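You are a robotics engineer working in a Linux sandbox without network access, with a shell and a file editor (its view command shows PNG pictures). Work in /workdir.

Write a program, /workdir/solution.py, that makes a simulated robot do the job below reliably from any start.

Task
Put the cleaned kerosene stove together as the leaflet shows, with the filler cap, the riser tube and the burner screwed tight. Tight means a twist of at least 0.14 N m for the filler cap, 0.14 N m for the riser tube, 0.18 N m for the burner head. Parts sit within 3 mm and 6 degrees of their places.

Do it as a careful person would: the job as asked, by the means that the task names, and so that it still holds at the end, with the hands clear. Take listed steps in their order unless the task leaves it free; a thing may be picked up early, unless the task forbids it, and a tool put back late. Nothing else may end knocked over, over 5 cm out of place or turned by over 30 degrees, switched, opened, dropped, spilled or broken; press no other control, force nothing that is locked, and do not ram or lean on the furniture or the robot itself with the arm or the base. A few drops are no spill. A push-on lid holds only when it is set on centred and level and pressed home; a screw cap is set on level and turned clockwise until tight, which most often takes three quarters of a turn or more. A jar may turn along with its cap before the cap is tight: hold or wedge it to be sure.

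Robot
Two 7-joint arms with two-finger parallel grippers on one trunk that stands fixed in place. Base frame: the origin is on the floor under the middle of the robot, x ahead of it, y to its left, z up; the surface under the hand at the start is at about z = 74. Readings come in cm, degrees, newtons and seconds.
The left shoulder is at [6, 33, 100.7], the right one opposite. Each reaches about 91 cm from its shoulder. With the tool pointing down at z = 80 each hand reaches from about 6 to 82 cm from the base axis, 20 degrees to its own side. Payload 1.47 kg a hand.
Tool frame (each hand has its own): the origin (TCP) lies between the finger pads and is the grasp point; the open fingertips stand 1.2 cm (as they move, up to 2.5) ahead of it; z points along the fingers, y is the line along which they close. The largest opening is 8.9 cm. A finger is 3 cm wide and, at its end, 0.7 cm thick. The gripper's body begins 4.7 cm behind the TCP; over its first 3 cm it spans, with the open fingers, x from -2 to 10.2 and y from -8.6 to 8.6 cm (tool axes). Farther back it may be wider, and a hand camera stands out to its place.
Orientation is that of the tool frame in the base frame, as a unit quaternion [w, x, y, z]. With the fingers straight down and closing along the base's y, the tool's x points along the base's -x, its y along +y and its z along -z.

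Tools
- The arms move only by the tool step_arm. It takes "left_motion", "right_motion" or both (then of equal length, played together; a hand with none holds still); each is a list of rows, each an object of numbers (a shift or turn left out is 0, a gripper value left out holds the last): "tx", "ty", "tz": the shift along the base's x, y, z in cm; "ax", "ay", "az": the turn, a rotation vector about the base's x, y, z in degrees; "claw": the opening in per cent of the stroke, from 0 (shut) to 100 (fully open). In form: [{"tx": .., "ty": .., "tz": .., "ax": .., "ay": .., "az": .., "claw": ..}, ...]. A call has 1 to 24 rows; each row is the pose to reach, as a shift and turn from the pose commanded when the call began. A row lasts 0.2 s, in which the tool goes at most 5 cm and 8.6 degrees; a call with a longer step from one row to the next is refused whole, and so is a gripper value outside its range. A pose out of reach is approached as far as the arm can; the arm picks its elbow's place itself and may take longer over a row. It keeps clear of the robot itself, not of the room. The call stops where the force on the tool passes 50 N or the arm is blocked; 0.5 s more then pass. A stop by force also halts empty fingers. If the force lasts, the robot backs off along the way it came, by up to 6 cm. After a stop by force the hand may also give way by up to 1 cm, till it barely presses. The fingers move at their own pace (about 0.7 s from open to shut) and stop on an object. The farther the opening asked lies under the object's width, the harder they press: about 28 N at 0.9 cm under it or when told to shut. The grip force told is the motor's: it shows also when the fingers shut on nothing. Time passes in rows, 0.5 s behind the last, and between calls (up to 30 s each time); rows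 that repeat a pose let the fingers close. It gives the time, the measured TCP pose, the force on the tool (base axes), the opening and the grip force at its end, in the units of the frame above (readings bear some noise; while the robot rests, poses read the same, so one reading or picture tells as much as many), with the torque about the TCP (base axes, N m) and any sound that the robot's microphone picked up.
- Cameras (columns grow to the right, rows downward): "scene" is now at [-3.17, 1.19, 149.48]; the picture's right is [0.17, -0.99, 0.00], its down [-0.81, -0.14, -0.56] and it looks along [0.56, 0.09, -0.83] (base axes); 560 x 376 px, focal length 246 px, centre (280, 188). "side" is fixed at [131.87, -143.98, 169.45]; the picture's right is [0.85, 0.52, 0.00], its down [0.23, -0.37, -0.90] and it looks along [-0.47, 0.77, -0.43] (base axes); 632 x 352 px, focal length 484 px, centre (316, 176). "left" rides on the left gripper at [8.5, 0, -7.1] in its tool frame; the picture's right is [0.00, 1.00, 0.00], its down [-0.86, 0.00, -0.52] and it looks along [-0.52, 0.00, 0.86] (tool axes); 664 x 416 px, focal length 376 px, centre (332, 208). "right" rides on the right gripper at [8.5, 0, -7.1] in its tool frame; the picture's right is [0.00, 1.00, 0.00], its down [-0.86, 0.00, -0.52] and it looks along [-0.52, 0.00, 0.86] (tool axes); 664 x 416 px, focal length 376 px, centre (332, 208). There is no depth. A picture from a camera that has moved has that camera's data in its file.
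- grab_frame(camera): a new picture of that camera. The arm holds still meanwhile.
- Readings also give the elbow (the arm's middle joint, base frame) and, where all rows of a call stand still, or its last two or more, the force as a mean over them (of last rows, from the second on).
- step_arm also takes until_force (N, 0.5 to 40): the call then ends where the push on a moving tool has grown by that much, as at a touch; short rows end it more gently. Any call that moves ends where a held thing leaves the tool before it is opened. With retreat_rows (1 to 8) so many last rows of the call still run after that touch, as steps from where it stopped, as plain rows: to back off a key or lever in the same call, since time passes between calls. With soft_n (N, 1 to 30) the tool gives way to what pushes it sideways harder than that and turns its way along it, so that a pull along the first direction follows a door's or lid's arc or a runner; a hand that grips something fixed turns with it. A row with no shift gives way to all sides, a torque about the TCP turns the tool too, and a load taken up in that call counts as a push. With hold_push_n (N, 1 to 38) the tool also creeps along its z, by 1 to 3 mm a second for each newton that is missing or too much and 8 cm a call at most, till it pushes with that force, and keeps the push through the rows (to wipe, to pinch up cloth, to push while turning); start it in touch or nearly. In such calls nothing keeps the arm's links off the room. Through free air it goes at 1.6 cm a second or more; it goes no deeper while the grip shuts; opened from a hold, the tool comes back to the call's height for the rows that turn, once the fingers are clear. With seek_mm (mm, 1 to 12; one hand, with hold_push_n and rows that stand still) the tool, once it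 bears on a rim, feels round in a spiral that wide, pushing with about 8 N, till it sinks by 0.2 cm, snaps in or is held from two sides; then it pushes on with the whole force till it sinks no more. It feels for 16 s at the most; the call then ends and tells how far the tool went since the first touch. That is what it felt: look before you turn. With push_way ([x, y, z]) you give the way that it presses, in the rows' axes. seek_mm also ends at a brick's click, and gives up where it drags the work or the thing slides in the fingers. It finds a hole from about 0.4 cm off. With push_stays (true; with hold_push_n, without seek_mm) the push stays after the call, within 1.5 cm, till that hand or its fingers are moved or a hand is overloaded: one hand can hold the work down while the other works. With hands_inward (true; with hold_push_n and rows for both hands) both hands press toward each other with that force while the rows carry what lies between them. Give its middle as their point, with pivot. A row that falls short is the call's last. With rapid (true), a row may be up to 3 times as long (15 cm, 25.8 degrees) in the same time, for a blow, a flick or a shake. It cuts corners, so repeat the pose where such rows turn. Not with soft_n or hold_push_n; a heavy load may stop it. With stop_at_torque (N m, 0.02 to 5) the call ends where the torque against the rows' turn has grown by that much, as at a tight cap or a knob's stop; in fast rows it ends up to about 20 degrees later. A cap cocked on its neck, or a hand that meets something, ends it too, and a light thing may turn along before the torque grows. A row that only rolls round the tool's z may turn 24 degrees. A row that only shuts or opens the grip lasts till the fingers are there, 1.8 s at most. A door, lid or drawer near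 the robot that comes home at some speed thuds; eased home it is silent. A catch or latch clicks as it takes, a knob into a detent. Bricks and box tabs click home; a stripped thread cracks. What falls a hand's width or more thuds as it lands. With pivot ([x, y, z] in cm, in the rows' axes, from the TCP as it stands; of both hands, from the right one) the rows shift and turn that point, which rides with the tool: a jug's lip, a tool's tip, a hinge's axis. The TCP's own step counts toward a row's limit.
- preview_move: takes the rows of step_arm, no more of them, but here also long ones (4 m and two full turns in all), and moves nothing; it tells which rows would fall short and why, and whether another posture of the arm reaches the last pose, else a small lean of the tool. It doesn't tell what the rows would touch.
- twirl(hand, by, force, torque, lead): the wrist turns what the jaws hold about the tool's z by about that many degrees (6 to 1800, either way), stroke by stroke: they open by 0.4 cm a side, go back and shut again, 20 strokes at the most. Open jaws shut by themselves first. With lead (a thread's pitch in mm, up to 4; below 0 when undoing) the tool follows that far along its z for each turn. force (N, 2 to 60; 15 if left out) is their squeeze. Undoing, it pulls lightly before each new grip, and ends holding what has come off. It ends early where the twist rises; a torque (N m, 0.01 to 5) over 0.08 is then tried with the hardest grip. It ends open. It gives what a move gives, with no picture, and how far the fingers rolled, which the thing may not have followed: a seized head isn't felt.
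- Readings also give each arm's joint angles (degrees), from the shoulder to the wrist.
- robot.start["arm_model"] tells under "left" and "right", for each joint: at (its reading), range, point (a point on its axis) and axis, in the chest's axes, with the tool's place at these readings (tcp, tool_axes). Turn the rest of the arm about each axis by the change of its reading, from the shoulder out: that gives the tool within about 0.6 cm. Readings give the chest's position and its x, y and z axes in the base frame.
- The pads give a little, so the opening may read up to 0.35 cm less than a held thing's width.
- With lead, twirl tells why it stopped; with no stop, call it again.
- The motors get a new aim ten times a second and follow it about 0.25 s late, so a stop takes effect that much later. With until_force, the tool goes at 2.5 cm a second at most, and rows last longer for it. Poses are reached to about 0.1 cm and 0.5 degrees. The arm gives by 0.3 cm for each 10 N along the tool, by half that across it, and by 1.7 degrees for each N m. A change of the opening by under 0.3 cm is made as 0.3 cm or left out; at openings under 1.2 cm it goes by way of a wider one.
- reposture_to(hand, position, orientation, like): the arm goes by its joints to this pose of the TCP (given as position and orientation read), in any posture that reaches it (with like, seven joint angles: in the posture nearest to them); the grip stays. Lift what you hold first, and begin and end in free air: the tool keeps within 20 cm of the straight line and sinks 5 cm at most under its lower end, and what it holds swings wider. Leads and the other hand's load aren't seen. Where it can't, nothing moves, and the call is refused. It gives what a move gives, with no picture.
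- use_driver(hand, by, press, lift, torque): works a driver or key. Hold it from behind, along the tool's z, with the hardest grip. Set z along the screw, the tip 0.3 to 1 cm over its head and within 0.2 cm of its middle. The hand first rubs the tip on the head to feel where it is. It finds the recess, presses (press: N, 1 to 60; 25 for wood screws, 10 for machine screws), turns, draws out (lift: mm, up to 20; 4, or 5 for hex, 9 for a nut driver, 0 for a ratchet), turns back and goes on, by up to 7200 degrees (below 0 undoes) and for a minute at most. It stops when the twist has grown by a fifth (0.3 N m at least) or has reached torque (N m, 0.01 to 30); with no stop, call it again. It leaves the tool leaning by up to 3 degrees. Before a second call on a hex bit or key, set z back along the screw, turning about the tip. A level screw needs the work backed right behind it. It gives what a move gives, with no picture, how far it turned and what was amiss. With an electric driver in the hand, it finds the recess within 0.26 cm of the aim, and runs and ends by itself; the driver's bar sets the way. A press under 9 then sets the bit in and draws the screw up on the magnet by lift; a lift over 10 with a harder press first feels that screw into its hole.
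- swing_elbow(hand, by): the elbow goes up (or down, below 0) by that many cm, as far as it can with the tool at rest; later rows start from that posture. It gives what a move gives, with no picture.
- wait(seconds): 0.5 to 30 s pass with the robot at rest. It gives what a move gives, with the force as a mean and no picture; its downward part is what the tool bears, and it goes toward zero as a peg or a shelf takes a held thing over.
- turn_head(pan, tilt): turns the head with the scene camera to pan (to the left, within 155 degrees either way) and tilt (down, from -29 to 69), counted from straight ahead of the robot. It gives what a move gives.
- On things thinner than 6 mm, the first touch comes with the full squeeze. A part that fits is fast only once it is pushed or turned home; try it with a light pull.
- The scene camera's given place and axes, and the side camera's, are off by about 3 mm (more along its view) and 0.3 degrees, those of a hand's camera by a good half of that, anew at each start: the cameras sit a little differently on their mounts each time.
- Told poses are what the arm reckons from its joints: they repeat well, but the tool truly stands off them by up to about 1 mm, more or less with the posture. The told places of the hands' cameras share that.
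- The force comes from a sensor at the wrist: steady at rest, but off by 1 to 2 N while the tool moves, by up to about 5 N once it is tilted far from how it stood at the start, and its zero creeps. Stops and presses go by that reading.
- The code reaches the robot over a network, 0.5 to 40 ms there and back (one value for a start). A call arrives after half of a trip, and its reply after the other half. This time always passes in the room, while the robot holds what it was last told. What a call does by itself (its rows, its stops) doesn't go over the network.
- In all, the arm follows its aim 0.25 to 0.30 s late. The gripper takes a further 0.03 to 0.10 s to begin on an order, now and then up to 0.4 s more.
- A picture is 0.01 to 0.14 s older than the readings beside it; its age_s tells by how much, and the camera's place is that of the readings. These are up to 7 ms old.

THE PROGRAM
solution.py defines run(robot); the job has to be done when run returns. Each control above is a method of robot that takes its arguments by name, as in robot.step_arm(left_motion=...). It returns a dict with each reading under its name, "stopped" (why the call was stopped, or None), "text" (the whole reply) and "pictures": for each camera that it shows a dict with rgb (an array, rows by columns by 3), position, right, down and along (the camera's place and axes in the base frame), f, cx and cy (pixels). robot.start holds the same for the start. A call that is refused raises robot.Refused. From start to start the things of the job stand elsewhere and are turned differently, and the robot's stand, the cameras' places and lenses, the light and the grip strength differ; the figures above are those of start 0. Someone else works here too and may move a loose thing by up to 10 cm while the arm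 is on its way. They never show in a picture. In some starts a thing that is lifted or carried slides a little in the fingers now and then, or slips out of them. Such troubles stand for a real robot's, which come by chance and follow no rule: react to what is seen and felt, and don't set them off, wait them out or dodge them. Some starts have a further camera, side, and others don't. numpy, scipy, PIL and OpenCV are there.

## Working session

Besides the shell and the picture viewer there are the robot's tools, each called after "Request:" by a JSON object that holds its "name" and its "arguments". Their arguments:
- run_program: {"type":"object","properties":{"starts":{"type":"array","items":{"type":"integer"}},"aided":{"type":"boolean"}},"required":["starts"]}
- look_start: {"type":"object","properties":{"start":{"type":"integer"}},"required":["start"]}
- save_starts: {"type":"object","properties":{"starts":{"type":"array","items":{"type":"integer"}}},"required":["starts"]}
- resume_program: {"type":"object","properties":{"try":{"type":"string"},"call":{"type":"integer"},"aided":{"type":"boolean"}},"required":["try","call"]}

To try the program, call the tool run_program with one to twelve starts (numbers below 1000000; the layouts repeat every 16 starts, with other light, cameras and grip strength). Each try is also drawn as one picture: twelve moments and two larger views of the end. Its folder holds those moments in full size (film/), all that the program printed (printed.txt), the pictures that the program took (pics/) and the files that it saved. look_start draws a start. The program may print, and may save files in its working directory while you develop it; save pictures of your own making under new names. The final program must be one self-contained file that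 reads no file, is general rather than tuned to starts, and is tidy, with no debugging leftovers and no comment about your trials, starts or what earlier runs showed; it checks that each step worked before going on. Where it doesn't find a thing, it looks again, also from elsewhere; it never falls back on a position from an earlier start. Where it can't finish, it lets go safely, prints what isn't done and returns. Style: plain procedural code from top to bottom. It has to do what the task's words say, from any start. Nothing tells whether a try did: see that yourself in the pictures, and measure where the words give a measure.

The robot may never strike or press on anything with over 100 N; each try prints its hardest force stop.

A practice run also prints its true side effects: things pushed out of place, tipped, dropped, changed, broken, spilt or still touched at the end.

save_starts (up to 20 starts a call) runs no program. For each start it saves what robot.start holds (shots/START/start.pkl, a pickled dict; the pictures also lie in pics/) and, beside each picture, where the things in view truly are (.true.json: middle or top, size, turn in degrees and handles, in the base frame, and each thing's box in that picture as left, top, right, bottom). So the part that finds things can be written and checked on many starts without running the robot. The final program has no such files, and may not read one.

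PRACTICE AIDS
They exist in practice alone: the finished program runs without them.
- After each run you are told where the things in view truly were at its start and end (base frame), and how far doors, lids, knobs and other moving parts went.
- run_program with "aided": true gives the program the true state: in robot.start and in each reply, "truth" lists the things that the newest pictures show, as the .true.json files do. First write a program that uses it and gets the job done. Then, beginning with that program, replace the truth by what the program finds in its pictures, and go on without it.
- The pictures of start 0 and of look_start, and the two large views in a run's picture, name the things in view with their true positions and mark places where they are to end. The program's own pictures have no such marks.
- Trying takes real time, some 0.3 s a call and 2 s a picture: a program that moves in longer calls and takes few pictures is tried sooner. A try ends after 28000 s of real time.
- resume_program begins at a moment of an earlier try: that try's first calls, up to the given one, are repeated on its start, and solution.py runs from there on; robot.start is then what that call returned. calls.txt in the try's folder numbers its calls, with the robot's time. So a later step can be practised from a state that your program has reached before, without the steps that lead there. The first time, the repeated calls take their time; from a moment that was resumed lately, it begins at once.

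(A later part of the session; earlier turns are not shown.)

Request:
{"name": "run_program", "arguments": {"starts": [196,1,2,8,9,14], "aided": true}}

```text
start 196: the program ran to its end; ended at 2394 s after 1035 calls; force stops 0; side effects: none; picture: runs/039_start196/film.png
truly, at the start (base frame, cm): stove tank middle [44.4, 15.1, 79.4], turned -94.0 degrees; spirit cup middle [27.5, -13.6, 75.4], turned -91.0 degrees; flame ring middle [36.1, -6.3, 75.7], turned -91.0 degrees; flame cap middle [33.4, -13.8, 75.9], turned -84.0 degrees; pump plunger middle [41.3, 46.7, 77.6], turned 177.0 degrees; stove leg middle [34.4, 34.9, 84.3], turned -90.0 degrees; stove leg middle [39.9, 34.8, 84.3], turned -90.0 degrees; stove leg middle [45.3, 34.8, 84.3], turned -90.0 degrees; pan ring middle [48.0, -14.0, 76.1], turned -91.0 degrees; filler cap middle [34.8, -22.7, 75.6], turned -91.0 degrees; riser tube middle [27.6, -20.6, 76.1], turned -174.0 degrees; burner head middle [29.0, -2.4, 77.2], turned -15.0 degrees; leg rack middle [42.9, 36.8, 75.9], turned -90.0 degrees; burner parts board middle [40.5, -13.8, 74.8], turned -91.0 degrees; yellow school t-shirt middle [72.9, 27.0, 77.5], its own corners (two of the hem, then the upper outer ends) [[64.8, 27.5, 74.2], [72.4, 29.3, 74.1], [74.5, 17.2, 74.1], [66.8, 34.3, 74.3]], the middle of its top edge [82.1, 21.7, 74.2], 17% lying open; stove leaflet middle [72.4, -11.2, 87.3], turned -96.0 degrees
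truly, at the end (base frame, cm): stove tank middle [44.2, 14.4, 79.4], turned -93.0 degrees; spirit cup middle [44.2, 14.4, 86.4], turned -82.0 degrees; flame ring middle [44.1, 14.5, 90.5], turned -118.0 degrees; flame cap middle [44.1, 14.4, 91.4], turned 95.0 degrees; pump plunger middle [35.2, 14.8, 83.7], turned -175.0 degrees; stove leg middle [40.6, 21.1, 85.1], turned 117.0 degrees; stove leg middle [51.6, 14.1, 85.1], turned -3.0 degrees; stove leg middle [40.2, 8.2, 85.1], turned -123.0 degrees; pan ring middle [44.2, 14.4, 93.8], turned -57.0 degrees; filler cap middle [46.9, 9.1, 82.2], turned -54.0 degrees; riser tube middle [44.2, 14.4, 84.8], turned -163.0 degrees; burner head middle [44.2, 14.4, 88.6], turned -5.0 degrees; leg rack middle [42.9, 36.8, 75.9], turned -90.0 degrees
Trouble: the flame ring slipped out of the fingers.
Trouble: the flame cap slipped out of the fingers.
Trouble: there is no way to take the flame cap.
Trouble: there is no way to take the flame cap.
Trouble: the flame cap slipped out of the fingers.
Trouble: the second leg slipped out of the fingers.
Trouble: there is no way to take the second leg.
The stove is put together.

start 1: the program ran to its end; ended at 2843 s after 1139 calls; force stops 0; side effects: ks burner on the floor; picture: runs/039_start1/film.png
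truly, at the start (base frame, cm): stove tank middle [43.2, 1.7, 79.4], turned 2.0 degrees; spirit cup middle [34.4, -26.3, 75.4], turned -64.0 degrees; flame ring middle [42.0, -17.5, 75.7], turned -90.0 degrees; flame cap middle [41.0, -26.0, 75.9], turned -90.0 degrees; pump plunger middle [32.7, 32.9, 77.6], turned -111.0 degrees; stove leg middle [44.6, 23.9, 84.3], turned -76.0 degrees; stove leg middle [50.0, 25.2, 84.3], turned -76.0 degrees; stove leg middle [55.3, 26.5, 84.3], turned -76.0 degrees; pan ring middle [54.0, -25.0, 76.1], turned -90.0 degrees; filler cap middle [41.0, -34.0, 75.6], turned -90.0 degrees; riser tube middle [34.2, -42.7, 75.2], turned 67.0 degrees; burner head middle [33.4, -14.2, 77.2], turned 45.0 degrees; leg rack middle [52.4, 27.9, 75.9], turned -76.0 degrees; burner parts board middle [46.5, -25.0, 74.8], turned -90.0 degrees; yellow school t-shirt middle [77.9, 17.0, 77.5], its own corners (two of the hem, then the upper outer ends) [[69.8, 17.5, 74.2], [77.4, 19.3, 74.1], [79.5, 7.2, 74.1], [71.8, 24.3, 74.3]], the middle of its top edge [87.1, 11.7, 74.2], 17% lying open; stove leaflet middle [79.2, -32.1, 87.3], turned -102.0 degrees
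truly, at the end (base frame, cm): stove tank middle [43.0, 1.9, 79.4], turned 2.0 degrees; spirit cup middle [43.1, 1.8, 86.4], turned -44.0 degrees; flame ring middle [41.8, -17.7, 75.7], turned -90.0 degrees; flame cap middle [40.8, -26.4, 75.9], turned -89.0 degrees; pump plunger middle [43.4, -7.2, 83.7], turned 107.0 degrees; stove leg middle [44.2, 11.0, 74.2], turned 107.0 degrees; stove leg middle [42.9, 9.3, 85.2], turned 92.0 degrees; stove leg middle [49.5, -1.8, 85.1], turned -28.0 degrees; pan ring middle [53.8, -25.2, 76.1], turned -89.0 degrees; filler cap middle [48.1, 5.0, 82.2], turned -34.0 degrees
Trouble: the filler cap slipped out of the fingers.
Trouble: the burner head slipped out of the fingers.
Trouble: the burner head was not found.
Trouble: the burner head was not found.
Trouble: the burner head was not found.
Trouble: the burner head was not found.
Trouble: the burner head was not found.
Trouble: the burner head was not found.
Trouble: the burner head was not found.
Trouble: the first leg slipped out of the fingers.
Trouble: the second leg slipped out of the fingers.
Trouble: the third leg slipped out of the fingers.
Trouble: the fingers missed the third leg.
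Trouble: the fingers missed the third leg.
Trouble: the fingers missed the third leg.
Trouble: the fingers missed the third leg.
Trouble: the fingers missed the third leg.
Trouble: the fingers missed the third leg.
Trouble: the fingers missed the third leg.
The stove is put together.

start 2: the program ran to its end; ended at 2138 s after 975 calls; force stops 0; side effects: none; picture: runs/039_start2/film.png
truly, at the start (base frame, cm): stove tank middle [47.4, 9.6, 79.4], turned -101.0 degrees; spirit cup middle [33.5, -20.0, 75.4], turned -90.0 degrees; flame ring middle [46.3, -6.6, 75.5], turned -74.0 degrees; flame cap middle [40.3, -22.9, 75.9], turned 136.0 degrees; pump plunger middle [42.2, 36.2, 78.4], turned 59.0 degrees; stove leg middle [37.5, 29.7, 84.3], turned -84.0 degrees; stove leg middle [43.0, 30.3, 84.3], turned -84.0 degrees; stove leg middle [48.4, 30.8, 84.3], turned -84.0 degrees; pan ring middle [54.0, -20.0, 76.1], turned -90.0 degrees; filler cap middle [41.0, -29.0, 75.6], turned -90.0 degrees; riser tube middle [33.5, -28.5, 77.1], turned -90.0 degrees; burner head middle [37.7, -11.4, 77.2], turned 28.0 degrees; burner parts board middle [46.5, -20.0, 74.8], turned -90.0 degrees; leg rack middle [45.7, 32.6, 75.9], turned -84.0 degrees
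truly, at the end (base frame, cm): stove tank middle [44.9, 5.2, 79.4], turned -104.0 degrees; spirit cup middle [44.8, 5.3, 86.4], turned -12.0 degrees; flame ring middle [45.0, 5.3, 90.5], turned -92.0 degrees; flame cap middle [44.9, 5.2, 91.4], turned -146.0 degrees; pump plunger middle [36.2, 7.5, 83.7], turned -51.0 degrees; stove leg middle [43.0, 12.5, 85.1], turned 106.0 degrees; stove leg middle [52.1, 3.4, 85.1], turned -14.0 degrees; stove leg middle [39.6, 0.0, 85.1], turned -134.0 degrees; pan ring middle [44.9, 5.2, 93.8], turned -74.0 degrees; filler cap middle [46.5, -0.5, 82.2], turned -123.0 degrees; riser tube middle [44.9, 5.2, 84.8], turned -39.0 degrees; burner head middle [44.9, 5.2, 88.6], turned 16.0 degrees
Trouble: the fingers missed the filler cap.
Trouble: the riser tube slipped out of the fingers.
Trouble: the flame ring slipped out of the fingers.
Trouble: the flame cap slipped out of the fingers.
Trouble: the first leg slipped out of the fingers.
Trouble: there is no way to take the first leg.
The stove is put together.

start 8: the program ran to its end; ended at 4425 s after 1660 calls; force stops 0; side effects: none; picture: runs/039_start8/film.png
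truly, at the start (base frame, cm): stove tank middle [47.5, 14.3, 79.4], turned -102.0 degrees; spirit cup middle [32.5, -16.0, 75.4], turned 77.0 degrees; flame ring middle [42.0, -7.5, 75.7], turned -90.0 degrees; flame cap middle [39.1, -17.5, 75.9], turned 88.0 degrees; pump plunger middle [57.4, 48.2, 77.6], turned -157.0 degrees; stove leg middle [40.1, 34.9, 84.3], turned -91.0 degrees; stove leg middle [45.6, 34.7, 84.3], turned -91.0 degrees; stove leg middle [51.1, 34.6, 84.3], turned -91.0 degrees; pan ring middle [54.0, -15.0, 76.1], turned -90.0 degrees; filler cap middle [40.2, -22.9, 75.6], turned -123.0 degrees; riser tube middle [33.5, -23.5, 77.1], turned -90.0 degrees; burner head middle [30.6, -6.6, 77.2], turned 73.0 degrees; leg rack middle [48.7, 36.7, 75.9], turned -91.0 degrees; burner parts board middle [46.5, -15.0, 74.8], turned -90.0 degrees; yellow school t-shirt middle [77.9, 27.0, 77.5], its own corners (two of the hem, then the upper outer ends) [[69.8, 27.5, 74.2], [77.4, 29.3, 74.1], [79.5, 17.2, 74.1], [71.8, 34.3, 74.3]], the middle of its top edge [87.1, 21.7, 74.2], 17% lying open
truly, at the end (base frame, cm): stove tank middle [47.7, 14.0, 79.4], turned -105.0 degrees; spirit cup middle [47.6, 14.0, 86.4], turned 144.0 degrees; flame ring middle [47.7, 14.1, 90.5], turned 24.0 degrees; flame cap middle [47.6, 14.0, 91.4], turned 119.0 degrees; pump plunger middle [38.9, 16.3, 83.7], turned 158.0 degrees; stove leg middle [45.5, 21.2, 85.1], turned 105.0 degrees; stove leg middle [54.9, 12.0, 85.2], turned -15.0 degrees; stove leg middle [40.5, 35.3, 77.1], turned 39.0 degrees; pan ring middle [54.0, -15.0, 76.1], turned -90.0 degrees; filler cap middle [49.2, 8.3, 82.2], turned -137.0 degrees; riser tube middle [47.6, 14.1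, 84.8], turned -47.0 degrees; burner head middle [47.6, 14.1, 88.6], turned -138.0 degrees
truly, parts that move: brown parcel carton left bottom flap turns from 90 (shut) to 0 (open) degrees: 0 at the start, 0 to 0 on the way, 0 at the end; brown parcel carton front bottom flap turns from 90 (shut) to 0 (open) degrees: 0 at the start, 0 to 0 on the way, 0 at the end; brown parcel carton left wall turns from 90 (shut) to 0 (open) degrees: 2 at the start, 2 to 2 on the way, 2 at the end
Trouble: the spirit cup slipped out of the fingers.
Trouble: the fingers missed the burner head.
Trouble: the flame ring slipped out of the fingers.
Trouble: the first leg slipped out of the fingers.
Trouble: the first leg could not be taken in a way that suits its place.
Trouble: the fingers missed the first leg.
Trouble: the fingers missed the first leg.
Trouble: the fingers missed the first leg.
Trouble: the fingers missed the first leg.
Trouble: the fingers missed the first leg.
Trouble: the fingers missed the first leg.
The stove is put together.

start 9: the program ran to its end; ended at 2411 s after 1057 calls; force stops 0; side effects: none; picture: runs/039_start9/film.png
truly, at the start (base frame, cm): stove tank middle [42.3, 12.6, 79.4], turned 177.0 degrees; spirit cup middle [27.6, -13.3, 75.4], turned -93.0 degrees; flame ring middle [35.2, -5.2, 75.7], turned 84.0 degrees; flame cap middle [31.3, -25.5, 75.9], turned 70.0 degrees; pump plunger middle [52.1, 48.1, 75.3], turned 179.0 degrees; stove leg middle [39.9, 34.1, 84.3], turned -89.0 degrees; stove leg middle [45.4, 34.3, 84.3], turned -89.0 degrees; stove leg middle [50.9, 34.4, 84.3], turned -89.0 degrees; pan ring middle [48.0, -14.5, 76.1], turned -93.0 degrees; filler cap middle [34.8, -19.9, 75.6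], turned 126.0 degrees; riser tube middle [29.5, -19.7, 76.2], turned -83.0 degrees; burner head middle [26.1, -1.4, 77.2], turned -159.0 degrees; burner parts board middle [40.5, -14.0, 74.8], turned -93.0 degrees; leg rack middle [48.3, 36.4, 75.9], turned -89.0 degrees; stove leaflet middle [74.1, -19.4, 87.3], turned -102.0 degrees
truly, at the end (base frame, cm): stove tank middle [42.4, 12.8, 79.4], turned 177.0 degrees; spirit cup middle [42.4, 12.9, 86.4], turned -109.0 degrees; flame ring middle [42.5, 12.8, 90.5], turned 96.0 degrees; flame cap middle [42.4, 12.9, 91.4], turned -14.0 degrees; pump plunger middle [42.9, 21.8, 83.7], turned -144.0 degrees; stove leg middle [49.0, 16.3, 85.1], turned 27.0 degrees; stove leg middle [42.2, 5.4, 85.1], turned -93.0 degrees; stove leg middle [36.1, 16.9, 85.1], turned 147.0 degrees; pan ring middle [42.4, 12.8, 93.8], turned -60.0 degrees; filler cap middle [37.1, 10.1, 82.2], turned 138.0 degrees; burner head middle [42.4, 12.9, 88.6], turned -120.0 degrees
Trouble: the riser tube slipped out of the fingers.
Trouble: the burner head slipped out of the fingers.
Trouble: the first leg slipped out of the fingers.
Trouble: there is no way to take the first leg.
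Trouble: the pan ring slipped out of the fingers.
Trouble: the pan ring slipped out of the fingers.
The stove is put together.

start 14: the program ran to its end; ended at 3231 s after 1351 calls; force stops 0; side effects: none; picture: runs/039_start14/film.png
truly, at the start (base frame, cm): stove tank middle [35.6, 13.9, 79.4], turned 3.0 degrees; spirit cup middle [25.2, -15.2, 75.4], turned 155.0 degrees; flame ring middle [44.0, -1.5, 75.5], turned 2.0 degrees; flame cap middle [36.0, -16.0, 75.9], turned -90.0 degrees; pump plunger middle [40.0, 39.1, 78.4], turned -175.0 degrees; stove leg middle [37.9, 33.4, 84.3], turned -87.0 degrees; stove leg middle [43.4, 33.8, 84.3], turned -87.0 degrees; stove leg middle [48.9, 34.1, 84.3], turned -87.0 degrees; pan ring middle [49.0, -15.0, 76.1], turned -90.0 degrees; filler cap middle [34.3, -22.2, 75.6], turned 71.0 degrees; riser tube middle [30.4, -28.4, 75.6], turned -50.0 degrees; burner head middle [33.4, -2.8, 77.2], turned -127.0 degrees; burner parts board middle [41.5, -15.0, 74.8], turned -90.0 degrees; stove leaflet middle [73.5, -16.9, 87.3], turned -103.0 degrees; leg rack middle [46.3, 36.0, 75.9], turned -87.0 degrees
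truly, at the end (base frame, cm): stove tank middle [35.5, 14.1, 79.4], turned 2.0 degrees; spirit cup middle [35.5, 14.0, 86.4], turned -168.0 degrees; flame ring middle [35.5, 14.0, 90.5], turned 61.0 degrees; flame cap middle [35.4, 14.0, 91.4], turned -60.0 degrees; pump plunger middle [35.7, 5.0, 83.7], turned -120.0 degrees; stove leg middle [29.2, 10.0, 85.1], turned -148.0 degrees; stove leg middle [35.3, 21.5, 85.1], turned 92.0 degrees; stove leg middle [42.0, 10.5, 85.1], turned -28.0 degrees; pan ring middle [35.5, 14.0, 93.8], turned -55.0 degrees; filler cap middle [40.6, 17.1, 82.2], turned 127.0 degrees; riser tube middle [35.5, 14.0, 84.8], turned -138.0 degrees; burner head middle [35.5, 14.0, 88.6], turned -34.0 degrees
Trouble: the pump plunger slipped out of the fingers.
Trouble: the place of the pump plunger was not found.
Trouble: the place of the pump plunger was not found.
Trouble: the place of the pump plunger was not found.
Trouble: the place of the pump plunger was not found.
Trouble: the spirit cup slipped out of the fingers.
Trouble: the flame ring slipped out of the fingers.
Trouble: the second leg slipped out of the fingers.
The stove is put together.
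```

```bash
cd /workdir; for s in 196 1 2 8 9 14; do echo "=== $s"; grep -E "^(DROP |NUDGE|push|   expected|LOCATED|TIGHT|TROUBLE|FAILED)" runs/039_start$s/log.txt | cut -c1-150 | sed 's/true \[(//; s/)\]$//' ; done | head -230
```

```text
=== 196
NUDGE pump plunger into [41.42 46.63 77.68] 0
push left [37.02 45.16 77.36] [ 0.01 -0.01 -1.  ] [5.64 2.05 0.  ]
   expected [47.01 48.69 77.8 ]
LOCATED pump plunger True [54.86 51.39 75.22] 89 [54.8, 51.5, 75.1], 88, 0.2
NUDGE pump plunger into [54.93 51.41 75.12] 88
push left [59.4  55.   76.86] [-0.04 -0.   -1.  ] [-3.06 -2.57  0.  ]
   expected [51.84 48.79 75.17]
LOCATED pump plunger True [54.41 50.54 75.17] 89 [54.4, 50.6, 75.1], 89, 0.1
NUDGE flame ring into [36.13 -6.26 75.75] 0
push left [ 35.   -10.93  77.79] [-0.  0. -1.] [1.39 7.88 0.  ]
   expected [37.5   1.66 75.85]
LOCATED flame ring True [38.63  0.23 75.46] 12 [38.7, 0.3, 75.4], 12, 0.1
NUDGE flame ring into [38.62  0.24 75.48] 12
push left [40.87 -4.03 77.35] [-0.01 -0.03 -1.  ] [-2.    3.46  0.  ]
   expected [36.59  3.69 75.54]
LOCATED flame ring True [36.87  2.98 75.  ] 0 [36.9, 3.0, 74.9], 0, 0.1
DROP flame ring hover [44.33 14.97 96.7 ]
TROUBLE the flame ring slipped out of the fingers
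LOCATED flame ring True [44.37 14.84 90.5 ] 4 [44.4, 15.0, 90.5], 0, 0.2
NUDGE flame cap into [ 33.38 -13.82  76.  ] 0
push left [ 32.98 -17.49  77.89] [ 0.   -0.01 -1.  ] [1.39 7.88 0.  ]
   expected [34.74 -5.9  76.09]
LOCATED flame cap True [35.27 -7.12 75.98] 2 [35.3, -7.1, 75.9], 0, 0.1
NUDGE flame cap into [35.27 -7.13 75.95] 0
push left [ 34.32 -10.44  78.13] [-0.02  0.01 -1.  ] [1.39 7.88 0.  ]
   expected [36.67  0.73 76.02]
LOCATED flame cap True [37.01  0.06 75.54] 45 [37.0, 0.1, 75.5], 48, 0.1
DROP flame cap carry [39.39 -4.89 84.5 ]
TROUBLE the flame cap slipped out of the fingers
LOCATED flame cap True [41.49  4.45 75.17] 2 [41.5, 4.5, 75.1], 0, 0.1
TIGHT flame cap [41.46  4.47 75.16]
NUDGE flame cap OUT [41.46  4.47 75.16] 0
TROUBLE there is no way to take the flame cap
TIGHT flame cap [41.47  4.47 75.16]
NUDGE flame cap OUT [41.47  4.47 75.16] 0
TROUBLE there is no way to take the flame cap
TROUBLE the flame cap slipped out of the fingers
LOCATED flame cap True [41.95  4.2  75.22] 1 [42.0, 4.2, 75.1], 0, 0.1
DROP second leg carry [49.85 23.85 96.42]
TROUBLE the second leg slipped out of the fingers
LOCATED second leg True [59.17 26.35 76.17] 85 [59.1, 26.4, 76.1], 85, 0.1
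NUDGE second leg into [59.18 26.36 76.16] 86
TROUBLE there is no way to take the second leg
=== 1
TROUBLE the filler cap slipped out of the fingers
LOCATED filler cap True [ 40.82 -34.04  75.65] 1 [40.8, -34.0, 75.6], 0, 0.1
NUDGE riser tube into [ 34.16 -42.68  75.25] 97
push right [ 33.48 -46.34  77.36] [-0.  0. -1.] [0.69 3.94 0.  ]
   expected [ 34.88 -38.72  75.36]
LOCATED riser tube True [ 35.28 -40.34  75.42] 90 [35.3, -40.3, 75.4], 90, 0.0
NUDGE riser tube into [ 35.31 -40.35  75.32] 90
push right [ 39.11 -43.37  77.22] [-0.01  0.   -1.  ] [-1.53  1.29  0.  ]
   expected [ 33.78 -39.11  75.45]
LOCATED riser tube True [ 34.74 -39.38  75.39] 90 [34.8, -39.4, 75.4], 90, 0.1
NUDGE burner head into [ 33.07 -14.52  77.41] 0
push left [ 28.33 -18.07  79.02] [-0.03  0.04 -1.  ] [6.13 5.14 0.  ]
   expected [39.22 -9.35 77.45]
LOCATED burner head True [33.98 -6.81 76.49] 179 [34.0, -6.7, 76.5], 180, 0.1
NUDGE burner head into [33.96 -6.75 76.45] 180
push left [29.71 -3.99 77.29] [ 0. -0. -1.] [ 1.53 -1.29  0.  ]
   expected [35.5  -8.06 76.55]
LOCATED burner head True [34.91 -7.32 76.6 ] 179 [35.0, -7.3, 76.5], 180, 0.1
DROP burner head carry [42.26  0.85 95.86]
TROUBLE the burner head slipped out of the fingers
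LOCATED burner head False [ 70.34 -47.49  76.93] 113 [-59.1, -29.0, 2.5], 180, 150.5
TROUBLE the burner head was not found
LOCATED burner head False [42.26  0.85 90.13] 165 [-59.1, -29.0, 2.5], 180, 137.3
TROUBLE the burner head was not found
LOCATED burner head False [42.26  0.85 90.13] 165 [-59.1, -29.0, 2.5], 180, 137.3
TROUBLE the burner head was not found
LOCATED burner head False [ 70.65 -44.32  76.95] 109 [-59.1, -29.0, 2.5], 180, 150.4
TROUBLE the burner head was not found
LOCATED burner head False [ 70.61 -44.24  76.78] 115 [-59.1, -29.0, 2.5], 180, 150.2
TROUBLE the burner head was not found
LOCATED burner head False [42.26  0.85 90.13] 165 [-59.1, -29.0, 2.5], 180, 137.3
TROUBLE the burner head was not found
LOCATED burner head False [42.26  0.85 90.13] 165 [-59.1, -29.0, 2.5], 180, 137.3
TROUBLE the burner head was not found
FAILED burner head the burner head was not found
TROUBLE the first leg slipped out of the fingers
LOCATED first leg True [55.17 26.6  84.4 ] 3 [55.2, 26.6, 84.3], 3, 0.1
DROP second leg carry [47.05 14.92 95.77]
TROUBLE the second leg slipped out of the fingers
LOCATED second leg True [54.17 17.53 74.78] 78 [54.3, 17.6, 74.7], 78, 0.2
NUDGE second leg into [54.05 17.86 75.03] 78
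push left [47.25 16.08 78.65] [-0.13  0.37 -0.92] [7.52 2.74 0.  ]
   expected [61.57 20.62 75.12]
LOCATED second leg True [55.17 17.43 74.74] 78 [55.3, 17.6, 74.7], 78, 0.2
TROUBLE the third leg slipped out of the fingers
LOCATED third leg True [23.26 53.07 72.48] 90 [44.2, 11.0, 74.2], 90, 47.0
TIGHT third leg [23.37 53.07 72.81]
NUDGE third leg OUT [23.37 53.07 72.81] 90
push left [22.77 56.43 76.81] [ 0.01  0.   -1.  ] [ 1.04 -5.91  0.  ]
   expected [24.45 47.12 72.93]
LOCATED third leg True [26.2  -4.86 73.39] 90 [44.2, 11.0, 74.2], 90, 24.0
TROUBLE the fingers missed the third leg
TROUBLE the fingers missed the third leg
TROUBLE the fingers missed the third leg
TROUBLE the fingers missed the third leg
TROUBLE the fingers missed the third leg
TROUBLE the fingers missed the third leg
TROUBLE the fingers missed the third leg
FAILED third leg the fingers missed the third leg
=== 2
TROUBLE the fingers missed the filler cap
NUDGE riser tube into [ 33.39 -28.47  77.12] 0
push left [ 32.41 -31.98  78.23] [-0.01  0.   -1.  ] [0.69 3.94 0.  ]
   expected [ 34.1  -24.49  77.25]
LOCATED riser tube True [ 34.14 -25.35  77.19] 1 [34.2, -25.4, 77.1], 0, 0.1
NUDGE riser tube into [ 34.11 -25.39  77.15] 0
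push left [ 30.72 -28.1   78.57] [-0.02  0.03 -1.  ] [1.53 1.29 0.  ]
   expected [ 35.62 -24.09  77.28]
LOCATED riser tube True [ 34.42 -25.19  77.22] 0 [34.4, -25.2, 77.1], 0, 0.1
DROP riser tube hover [47.54  9.44 88.45]
TROUBLE the riser tube slipped out of the fingers
LOCATED riser tube True [47.66  9.46 85.41] 0 [47.6, 9.4, 85.2], 0, 0.2
NUDGE flame ring into [46.36 -6.51 75.61] 15
push left [42.64 -9.38 77.78] [ 0.04  0.02 -1.  ] [6.13 5.14 0.  ]
   expected [52.52 -1.36 75.68]
LOCATED flame ring True [51.2  -1.95 74.96] 0 [51.2, -1.9, 74.9], 0, 0.1
NUDGE flame ring into [51.2  -1.99 74.9 ] 0
push left [48.07 -5.7  77.07] [-0.02 -0.   -1.  ] [1.53 1.29 0.  ]
   expected [52.72 -0.71 74.98]
LOCATED flame ring True [51.86 -1.23 75.03] 1 [51.8, -1.3, 74.9], 0, 0.2
DROP flame ring hover [48.03  9.71 96.74]
TROUBLE the flame ring slipped out of the fingers
LOCATED flame ring True [48.11  9.82 90.64] 2 [48.0, 9.8, 90.5], 0, 0.2
NUDGE flame cap into [ 40.34 -22.86  76.02] 0
push left [ 39.7  -26.53  77.69] [-0.    0.04 -1.  ] [1.39 7.88 0.  ]
   expected [ 41.72 -15.03  76.19]
LOCATED flame cap True [ 41.52 -15.83  76.11] 1 [41.5, -15.9, 75.9], 0, 0.2
NUDGE flame cap into [ 41.48 -15.9   75.95] 0
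push left [ 40.76 -19.31  78.18] [-0.02 -0.04 -1.  ] [1.39 7.88 0.  ]
   expected [42.82 -8.06 76.11]
LOCATED flame cap True [44.11 -9.67 76.06] 2 [44.1, -9.7, 75.9], 0, 0.2
DROP flame cap hover [47.95  9.68 95.67]
TROUBLE the flame cap slipped out of the fingers
LOCATED flame cap True [47.96  9.66 91.35] 1 [48.0, 9.7, 91.4], 0, 0.1
TIGHT flame cap [47.97  9.71 91.31]
NUDGE flame cap OUT [47.97  9.71 91.31] 2
push left [50.32 12.79 94.03] [-0.71 -0.14 -0.69] [-3.  -5.2  0. ]
   expected [45.06  4.72 91.44]
LOCATED flame cap True [44.97  5.34 91.38] 5 [44.9, 5.3, 91.4], 0, 0.1
DROP first leg carry [41.59 23.17 99.42]
TROUBLE the first leg slipped out of the fingers
LOCATED first leg True [40.25 29.84 76.89] 87 [40.2, 29.8, 76.7], 87, 0.2
NUDGE first leg into [40.24 29.76 76.79] 88
TROUBLE there is no way to take the first leg
=== 8
NUDGE spirit cup into [ 32.42 -16.07  75.59] 0
push left [ 31.8  -21.02  77.71] [-0.06  0.03 -1.  ] [1.04 5.91 0.  ]
   expected [ 33.46 -10.09  75.73]
LOCATED spirit cup True [ 33.61 -11.    75.58] 1 [33.7, -11.0, 75.4], 0, 0.2
NUDGE spirit cup into [ 33.59 -10.99  75.4 ] 0
push left [ 38.17 -11.29  77.9 ] [ 0.13 -0.01 -0.99] [-4.  0.  0.]
   expected [ 29.54 -10.95  75.51]
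LOCATED spirit cup True [ 30.2  -10.68  75.54] 4 [30.2, -10.6, 75.4], 0, 0.2
DROP spirit cup hover [47.59 14.09 92.98]
TROUBLE the spirit cup slipped out of the fingers
LOCATED spirit cup True [47.57 14.07 86.61] 1 [47.6, 14.1, 86.4], 0, 0.2
NUDGE burner head into [33.34  6.48 76.28] 66
push left [28.37  4.23 77.02] [ 0.01  0.   -1.  ] [3.76 1.37 0.  ]
   expected [37.07  7.88 76.34]
LOCATED burner head True [37.47  6.29 76.16] 65 [37.6, 6.3, 76.1], 66, 0.1
NUDGE burner head into [37.5   6.31 76.13] 66
push left [37.98  0.88 77.03] [-0.01 -0.01 -1.  ] [-1.04  5.91  0.  ]
   expected [36.49 12.24 76.21]
LOCATED burner head True [36.51 11.33 76.27] 66 [36.6, 11.4, 76.1], 66, 0.2
TIGHT burner head [36.52 11.36 76.13]
NUDGE burner head OUT [36.52 11.36 76.13] 66
push right [34.23 15.81 78.69] [ 0.69  0.08 -0.72] [ 1.04 -5.91  0.  ]
   expected [37.59  5.43 76.21]
LOCATED burner head True [37.95  8.35 76.13] 66 [38.0, 8.4, 76.1], 66, 0.1
TIGHT burner head [37.98  8.37 76.15]
NUDGE burner head OUT [37.98  8.37 76.15] 67
push left [36.39 13.16 78.31] [ 0.36  0.41 -0.83] [ 1.04 -5.91  0.  ]
   expected [39.07  2.46 76.27]
LOCATED burner head True [39.56  4.24 76.16] 65 [39.6, 4.2, 76.1], 66, 0.1
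TROUBLE the fingers missed the burner head
NUDGE flame ring into [41.93 -7.55 75.85] 0
push left [ 40.66 -12.12  78.19] [-0.11 -0.03 -0.99] [1.39 7.88 0.  ]
   expected [43.29  0.33 75.97]
LOCATED flame ring True [44.64 -1.66 75.6 ] 15 [44.7, -1.6, 75.5], 15, 0.1
NUDGE flame ring into [44.62 -1.62 75.56] 15
push left [47.69 -5.15 77.72] [ 0. -0. -1.] [-3.   5.2  0. ]
   expected [41.64  3.56 75.75]
LOCATED flame ring True [41.12  1.5  75.02] 0 [41.2, 1.5, 74.9], 0, 0.1
DROP flame ring hover [47.58 14.02 96.87]
TROUBLE the flame ring slipped out of the fingers
LOCATED flame ring True [47.48 13.94 90.63] 2 [47.6, 14.0, 90.5], 0, 0.2
DROP first leg carry [44.7  29.36 99.45]
TROUBLE the first leg slipped out of the fingers
LOCATED first leg True [24.74 61.14 76.29] 90 [40.5, 35.3, 77.6], 105, 30.3
NUDGE first leg into [24.74 61.45 76.24] 90
push left [23.02 64.71 77.47] [-0.09  0.07 -0.99] [ 4.   -6.93  0.  ]
   expected [28.65 54.54 76.37]
LOCATED first leg True [22.84 61.94 73.5 ] 90 [40.5, 35.3, 77.6], 105, 32.2
TIGHT first leg [22.75 61.68 73.53]
NUDGE first leg OUT [22.75 61.68 73.53] 90
push left [21.95 63.2  76.74] [ 0.  0. -1.] [ 3.  -5.2  0. ]
   expected [25.79 56.54 73.63]
LOCATED first leg True [25.79 62.3  72.98] 90 [40.5, 35.3, 77.6], 105, 31.1
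TIGHT first leg [25.74 62.65 73.24]
NUDGE first leg OUT [25.74 62.65 73.24] 90
push left [23.77 74.06 77.15] [-0.01  0.   -1.  ] [ 1.04 -5.91  0.  ]
   expected [26.77 56.8  73.38]
LOCATED first leg True [25.66 50.93 72.85] 90 [40.5, 35.3, 77.6], 105, 22.1
TIGHT first leg [25.72 51.7  73.21]
NUDGE first leg OUT [25.72 51.7  73.21] 90
push left [24.61 56.17 77.7 ] [-0.07  0.03 -1.  ] [ 1.04 -5.91  0.  ]
   expected [26.78 45.73 73.36]
LOCATED first leg True [24.14 40.72 76.06] 90 [40.5, 35.3, 77.6], 105, 17.3
TIGHT first leg [24.05 39.88 76.28]
NUDGE first leg OUT [24.05 39.88 76.28] 90
push left [23.01 41.41 77.42] [-0.19 -0.04 -0.98] [ 1.04 -5.91  0.  ]
   expected [25.09 33.95 76.36]
LOCATED first leg True [24.84 56.25 76.04] 90 [40.5, 35.3, 77.6], 105, 26.2
TIGHT first leg [25.83 56.42 76.31]
NUDGE first leg OUT [25.83 56.42 76.31] 90
push left [23.94 67.93 77.21] [ 0.  0. -1.] [ 1.04 -5.91  0.  ]
   expected [26.9  50.56 76.38]
TROUBLE the first leg could not be taken in a way that suits its place
LOCATED first leg True [22.83 61.84 73.21] 90 [40.5, 35.3, 77.6], 105, 32.2
TIGHT first leg [22.78 61.54 73.49]
NUDGE first leg OUT [22.78 61.54 73.49] 90
push left [22.75 62.78 77.08] [ 0.01  0.05 -1.  ] [ 1.04 -5.91  0.  ]
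   expected [23.79 55.61 73.62]
LOCATED first leg True [26.01 62.56 73.56] 91 [40.5, 35.3, 77.6], 105, 31.1
TIGHT first leg [26.03 62.68 74.02]
```

```bash
cd /workdir && for s in 9 14; do echo "=== $s"; grep -E "^(DROP |NUDGE|LOCATED|TIGHT|TROUBLE|FAILED)" runs/039_start$s/log.txt | cut -c1-120 | sed 's/true \[(//; s/)\]$//' ; done | grep -v "into" | head -50; echo; n=$(grep -n "third leg slipped" runs/039_start1/log.txt | head -1 | cut -d: -f1); sed -n "$((n-4)),$((n+150))p" runs/039_start1/log.txt | grep -vE "^[0-9]+ (step|repo)" | cut -c1-110 | head -90; ls runs/039_start1/drop* runs/039_start8/drop*
```

```text
=== 9
LOCATED riser tube True [ 34.05 -14.44  76.03] 93 [34.1, -14.4, 76.1], 93, 0.1
LOCATED riser tube True [ 34.2  -11.74  76.22] 90 [34.1, -11.8, 76.2], 90, 0.1
DROP riser tube carry [37.02  0.27 85.41]
TROUBLE the riser tube slipped out of the fingers
LOCATED riser tube True [42.05 13.02 85.77] 10 [34.1, 5.1, 75.4], 90, 15.3
LOCATED riser tube True [34.1   5.11 75.31] 90 [34.1, 5.1, 75.4], 90, 0.1
LOCATED burner head True [27.43  6.9  76.49] 179 [27.4, 6.9, 76.5], 180, 0.0
LOCATED burner head True [29.86  6.5  76.45] 179 true []
DROP burner head carry [19.4   0.43 82.02]
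TROUBLE the burner head slipped out of the fingers
LOCATED burner head True [18.18  4.23 73.27] 0 [18.2, 4.3, 73.2], 0, 0.1
LOCATED flame cap True [ 36.29 -21.67  75.93] 3 [36.3, -21.7, 75.9], 0, 0.0
LOCATED flame cap True [ 36.35 -14.93  75.98] 2 [36.3, -15.0, 75.9], 0, 0.1
DROP first leg carry [48.05 30.72 98.48]
TROUBLE the first leg slipped out of the fingers
LOCATED first leg True [48.97 35.32 76.84] 88 [48.9, 35.3, 76.8], 88, 0.1
TROUBLE there is no way to take the first leg
TROUBLE the pan ring slipped out of the fingers
LOCATED pan ring True [ 47.83 -14.47  76.14] 1 [47.9, -14.5, 76.1], 0, 0.1
TROUBLE the pan ring slipped out of the fingers
LOCATED pan ring True [ 48.22 -15.8   76.12] 0 [48.3, -15.8, 76.1], 0, 0.1
=== 14
LOCATED pump plunger True [48.65 40.18 75.92] 88 [48.7, 40.1, 75.9], 88, 0.1
TIGHT pump plunger [48.67 40.18 75.92]
NUDGE pump plunger OUT [48.67 40.18 75.92] 88
LOCATED pump plunger True [44.2  42.64 75.99] 89 [44.3, 42.6, 75.9], 88, 0.1
DROP pump plunger carry [ 40.66  25.4  101.05]
TROUBLE the pump plunger slipped out of the fingers
LOCATED pump plunger True [55.75 12.09 75.11] 88 [55.8, 11.9, 75.1], 88, 0.2
TROUBLE the place of the pump plunger was not found
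TROUBLE the place of the pump plunger was not found
TROUBLE the place of the pump plunger was not found
TROUBLE the place of the pump plunger was not found
LOCATED spirit cup True [28.31 -8.84 75.38] 1 [28.3, -8.9, 75.4], 0, 0.1
LOCATED spirit cup True [31.7  -7.58 75.42] 5 [31.7, -7.7, 75.4], 0, 0.1
DROP spirit cup hover [35.4  14.15 92.87]
TROUBLE the spirit cup slipped out of the fingers
LOCATED spirit cup True [35.41 14.08 86.44] 1 [35.5, 13.9, 86.4], 0, 0.2
LOCATED flame ring True [41.66  2.74 74.85] 0 [41.7, 2.7, 74.9], 0, 0.1
LOCATED flame ring True [38.77  3.43 74.93] 0 [38.8, 3.3, 74.9], 0, 0.1
TIGHT flame ring [38.73  3.47 74.9 ]
NUDGE flame ring OUT [38.73  3.47 74.9 ] 0
LOCATED flame ring True [40.89  4.3  74.8 ] 3 [41.0, 4.1, 74.9], 0, 0.2
TIGHT flame ring [40.89  4.32 74.9 ]
NUDGE flame ring OUT [40.89  4.32 74.9 ] 0
LOCATED flame ring True [45.86  6.35 74.85] 4 [45.9, 6.2, 74.9], 0, 0.2
DROP flame ring hover [35.51 13.99 96.75]
TROUBLE the flame ring slipped out of the fingers
LOCATED flame ring True [35.56 14.02 90.47] 2 [35.5, 14.0, 90.5], 0, 0.1

     TEXT ['heard: thud', 'stopped (left hand): the held thing left the tool; the commanded pose is now the me
TROUBLE the third leg slipped out of the fingers
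920 look left
922 look left
924 look left
927 look left
930 look left
933 look left
937 look right
940 look right
943 look right
946 look right
   guess True [14.97 56.12 76.3 ] [ 0.54 -0.84  0.01] 0.07 0.23
   guess True [15.94 54.02 74.23] [ 0.53 -0.83  0.17] 0.17 0.39
   guess True [18.08 50.66 74.18] [ 0.54 -0.83  0.17] 0.12 0.37
   guess True [17.87 50.93 74.11] [ 0.54 -0.83  0.16] 0.1 0.38
   guess True [ 20.49 -40.94  74.52] [0.27 0.94 0.2 ] 0.07 0.37
   guess False [ 24.49 -14.02  73.9 ] [ 0.05 -1.    0.06] 0.15 0.3
   guess False [ 24.35 -12.77  73.79] [-0.   -1.   -0.01] 0.15 0.3
   guess False [ 24.38 -12.13  73.68] [ 0.05 -1.    0.06] 0.15 0.29
   guess False [ 26.94 -13.63  77.49] [ 0.  1. -0.] 0.16 0.31
   guess False [ 24.7  -16.85  73.71] [ 0.02 -1.    0.03] 0.11 0.3
   guess False [ 26.89 -13.6   77.46] [ 0.01 -1.    0.01] 0.14 0.3
   guess False [ 25.09 -15.    74.5 ] [0.01 1.   0.01] 0.15 0.29
   guess False [ 26.21 -10.92  76.4 ] [-0.06  1.   -0.07] 0.13 0.3
  locate 10 [15.9 54.  74.2] 0.28
949 look left
951 look left
   guess True [26.23 54.76 73.84] [0.02 1.   0.04] 0.23 0.35
   guess True [24.85 54.22 76.26] [0.   1.   0.01] 0.22 0.33
   guess True [26.1  48.44 73.48] [-0.01 -1.   -0.03] 0.22 0.34
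   guess True [26.14 52.23 73.58] [-0.01 -1.   -0.04] 0.21 0.35
   guess True [26.13 51.61 73.56] [-0.01 -1.   -0.04] 0.21 0.35
   guess False [15.38  4.14 73.33] [-0.02 -1.   -0.02] 0.15 0.31
   guess False [24.65 -9.88 73.5 ] [ 0.06 -1.    0.07] 0.08 0.29
   guess False [16.08  7.71 73.94] [ 0.11 -0.99  0.11] 0.1 0.34
   guess False [16.22  6.   74.15] [ 0.09 -0.99  0.09] 0.1 0.33
   guess False [18.03  4.82 76.79] [ 0.11 -0.99  0.11] 0.1 0.3
   guess False [18.02  6.65 76.78] [ 0.14 -0.98  0.15] 0.1 0.31
   guess False [16.09  9.38 74.08] [ 0.1  -0.99  0.09] 0.1 0.33
   guess False [17.95  8.93 76.29] [ 0.09 -0.99  0.14] 0.2 0.31
  locate 12 [26.2 54.8 73.8] 0.31
953 look left
955 look left
   guess True [26.26 54.75 73.96] [0.01 1.   0.02] 0.23 0.42
   guess True [26.21 53.58 73.77] [0.01 1.   0.02] 0.22 0.39
   guess True [25.89 50.52 73.15] [-0.01 -1.   -0.02] 0.22 0.39
   guess True [25.86 48.06 73.11] [-0.01 -1.   -0.02] 0.22 0.38
   guess True [25.87 48.78 73.13] [-0.01 -1.   -0.02] 0.22 0.38
   guess False [23.23 52.41 72.5 ] [-0.  1. -0.] 0.25 0.45
   guess False [25.63 51.02 75.06] [-0.   -1.   -0.01] 0.25 0.42
   guess False [25.67 52.98 75.16] [0.01 1.   0.02] 0.23 0.45
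   guess False [23.26 53.07 72.48] [-0. -1. -0.] 0.26 0.46
   guess False [25.61 54.83 75.12] [-0.  1.  0.] 0.22 0.45
   guess False [23.25 51.04 72.49] [-0. -1. -0.] 0.25 0.47
   guess False [23.3  54.95 72.55] [0.01 1.   0.01] 0.22 0.44
   guess False [22.72 52.8  74.14] [0. 1. 0.] 0.23 0.41
  locate 14 [23.3 53.1 72.5] 0.35
957 look left
959 look left
LOCATED third leg True [23.26 53.07 72.48] 90 true [([44.2, 11.0, 74.2], 90, 47.0)]
961 look left
963 look left
  seen third leg 0.38 [23.37 53.07 72.81] tilt 90.2 179.7
TIGHT third leg [23.37 53.07 72.81]
NUDGE third leg OUT [23.37 53.07 72.81] 90
push left [22.77 56.43 76.81] [ 0.01  0.   -1.  ] [ 1.04 -5.91  0.  ]
   expected [24.45 47.12 72.93]
971 look left
973 look left
975 look left
978 look left
981 look left
984 look left
987 look right
990 look right
993 look right
996 look right
   guess True [18.    5.11 74.65] [ 0.04 -1.    0.05] 0.19 0.47
   guess True [18.03  4.67 74.65] [ 0.03 -1.    0.05] 0.2 0.47
   guess True [14.46 17.05 75.33] [0.02 1.   0.03] 0.2 0.35
   guess True [17.09  4.88 76.66] [-0.05 -1.    0.03] 0.11 0.33
   guess True [21.42 19.64 75.86] [-0.03 -1.   -0.05] 0.17 0.38
   guess False [18.73 65.06 78.39] [-0.64  0.66 -0.38] 0.07 0.58
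   guess False [13.76 66.21 77.51] [ 0.62 -0.68  0.39] 0.07 0.47
   guess False [13.58 66.54 77.4 ] [-0.61  0.69 -0.39] 0.07 0.51
   guess False [16.61 66.04 77.73] [-0.73  0.59 -0.35] 0.09 0.57
   guess False [14.74 63.68 79.72] [-0.65  0.66 -0.37] 0.09 0.39
   guess False [16.52 66.11 76.57] [-0.64  0.66 -0.39] 0.05 0.39
   guess False [14.87 64.71 78.  ] [-0.62  0.68 -0.4 ] 0.06 0.49
runs/039_start1/drop0196.pkl
runs/039_start1/drop0200.pkl
runs/039_start1/drop0238.pkl
runs/039_start1/drop0399.pkl
runs/039_start1/drop0403.pkl
runs/039_start1/drop0444.pkl
runs/039_start1/drop0489.pkl
runs/039_start1/drop0495.pkl
runs/039_start1/drop0501.pkl
runs/039_start1/drop0529.pkl
runs/039_start1/drop0557.pkl
runs/039_start1/drop0585.pkl
runs/039_start1/drop0591.pkl
runs/039_start1/drop0597.pkl
runs/039_start1/drop0625.pkl
runs/039_start1/drop0630.pkl
runs/039_start1/drop0636.pkl
runs/039_start1/drop0671.pkl
runs/039_start1/drop0699.pkl
runs/039_start1/drop0793.pkl
runs/039_start1/drop0799.pkl
runs/039_start1/drop0805.pkl
runs/039_start1/drop0846.pkl
runs/039_start1/drop0854.pkl
runs/039_start1/drop0946.pkl
runs/039_start1/drop0951.pkl
runs/039_start1/drop0955.pkl
runs/039_start1/drop0996.pkl
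runs/039_start1/drop1001.pkl
runs/039_start1/drop1005.pkl
runs/039_start8/drop0272.pkl
runs/039_start8/drop0312.pkl
runs/039_start8/drop0409.pkl
runs/039_start8/drop0414.pkl
runs/039_start8/drop0454.pkl
runs/039_start8/drop0499.pkl
runs/039_start8/drop0503.pkl
runs/039_start8/drop0545.pkl
runs/039_start8/drop0550.pkl
runs/039_start8/drop0704.pkl
runs/039_start8/drop0708.pkl
runs/039_start8/drop0748.pkl
runs/039_start8/drop0753.pkl
runs/039_start8/drop0874.pkl
runs/039_start8/drop0879.pkl
runs/039_start8/drop0885.pkl
runs/039_start8/drop0928.pkl
runs/039_start8/drop0933.pkl
runs/039_start8/drop0937.pkl
runs/039_start8/drop0978.pkl
runs/039_start8/drop0983.pkl
runs/039_start8/drop0987.pkl
runs/039_start8/drop1024.pkl
runs/039_start8/drop1029.pkl
runs/039_start8/drop1033.pkl
runs/039_start8/drop1078.pkl
runs/039_start8/drop1084.pkl
runs/039_start8/drop1088.pkl
runs/039_start8/drop1135.pkl
runs/039_start8/drop1140.pkl
runs/039_start8/drop1144.pkl
runs/039_start8/drop1189.pkl
runs/039_start8/drop1194.pkl
runs/039_start8/drop1198.pkl
runs/039_start8/drop1239.pkl
runs/039_start8/drop1244.pkl
runs/039_start8/drop1281.pkl
runs/039_start8/drop1286.pkl
runs/039_start8/drop1290.pkl
runs/039_start8/drop1331.pkl
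runs/039_start8/drop1336.pkl
runs/039_start8/drop1340.pkl
runs/039_start8/drop1381.pkl
runs/039_start8/drop1386.pkl
runs/039_start8/drop1390.pkl
runs/039_start8/drop1494.pkl
runs/039_start8/drop1499.pkl
runs/039_start8/drop1503.pkl
runs/039_start8/drop1544.pkl
runs/039_start8/drop1549.pkl
runs/039_start8/drop1553.pkl
```

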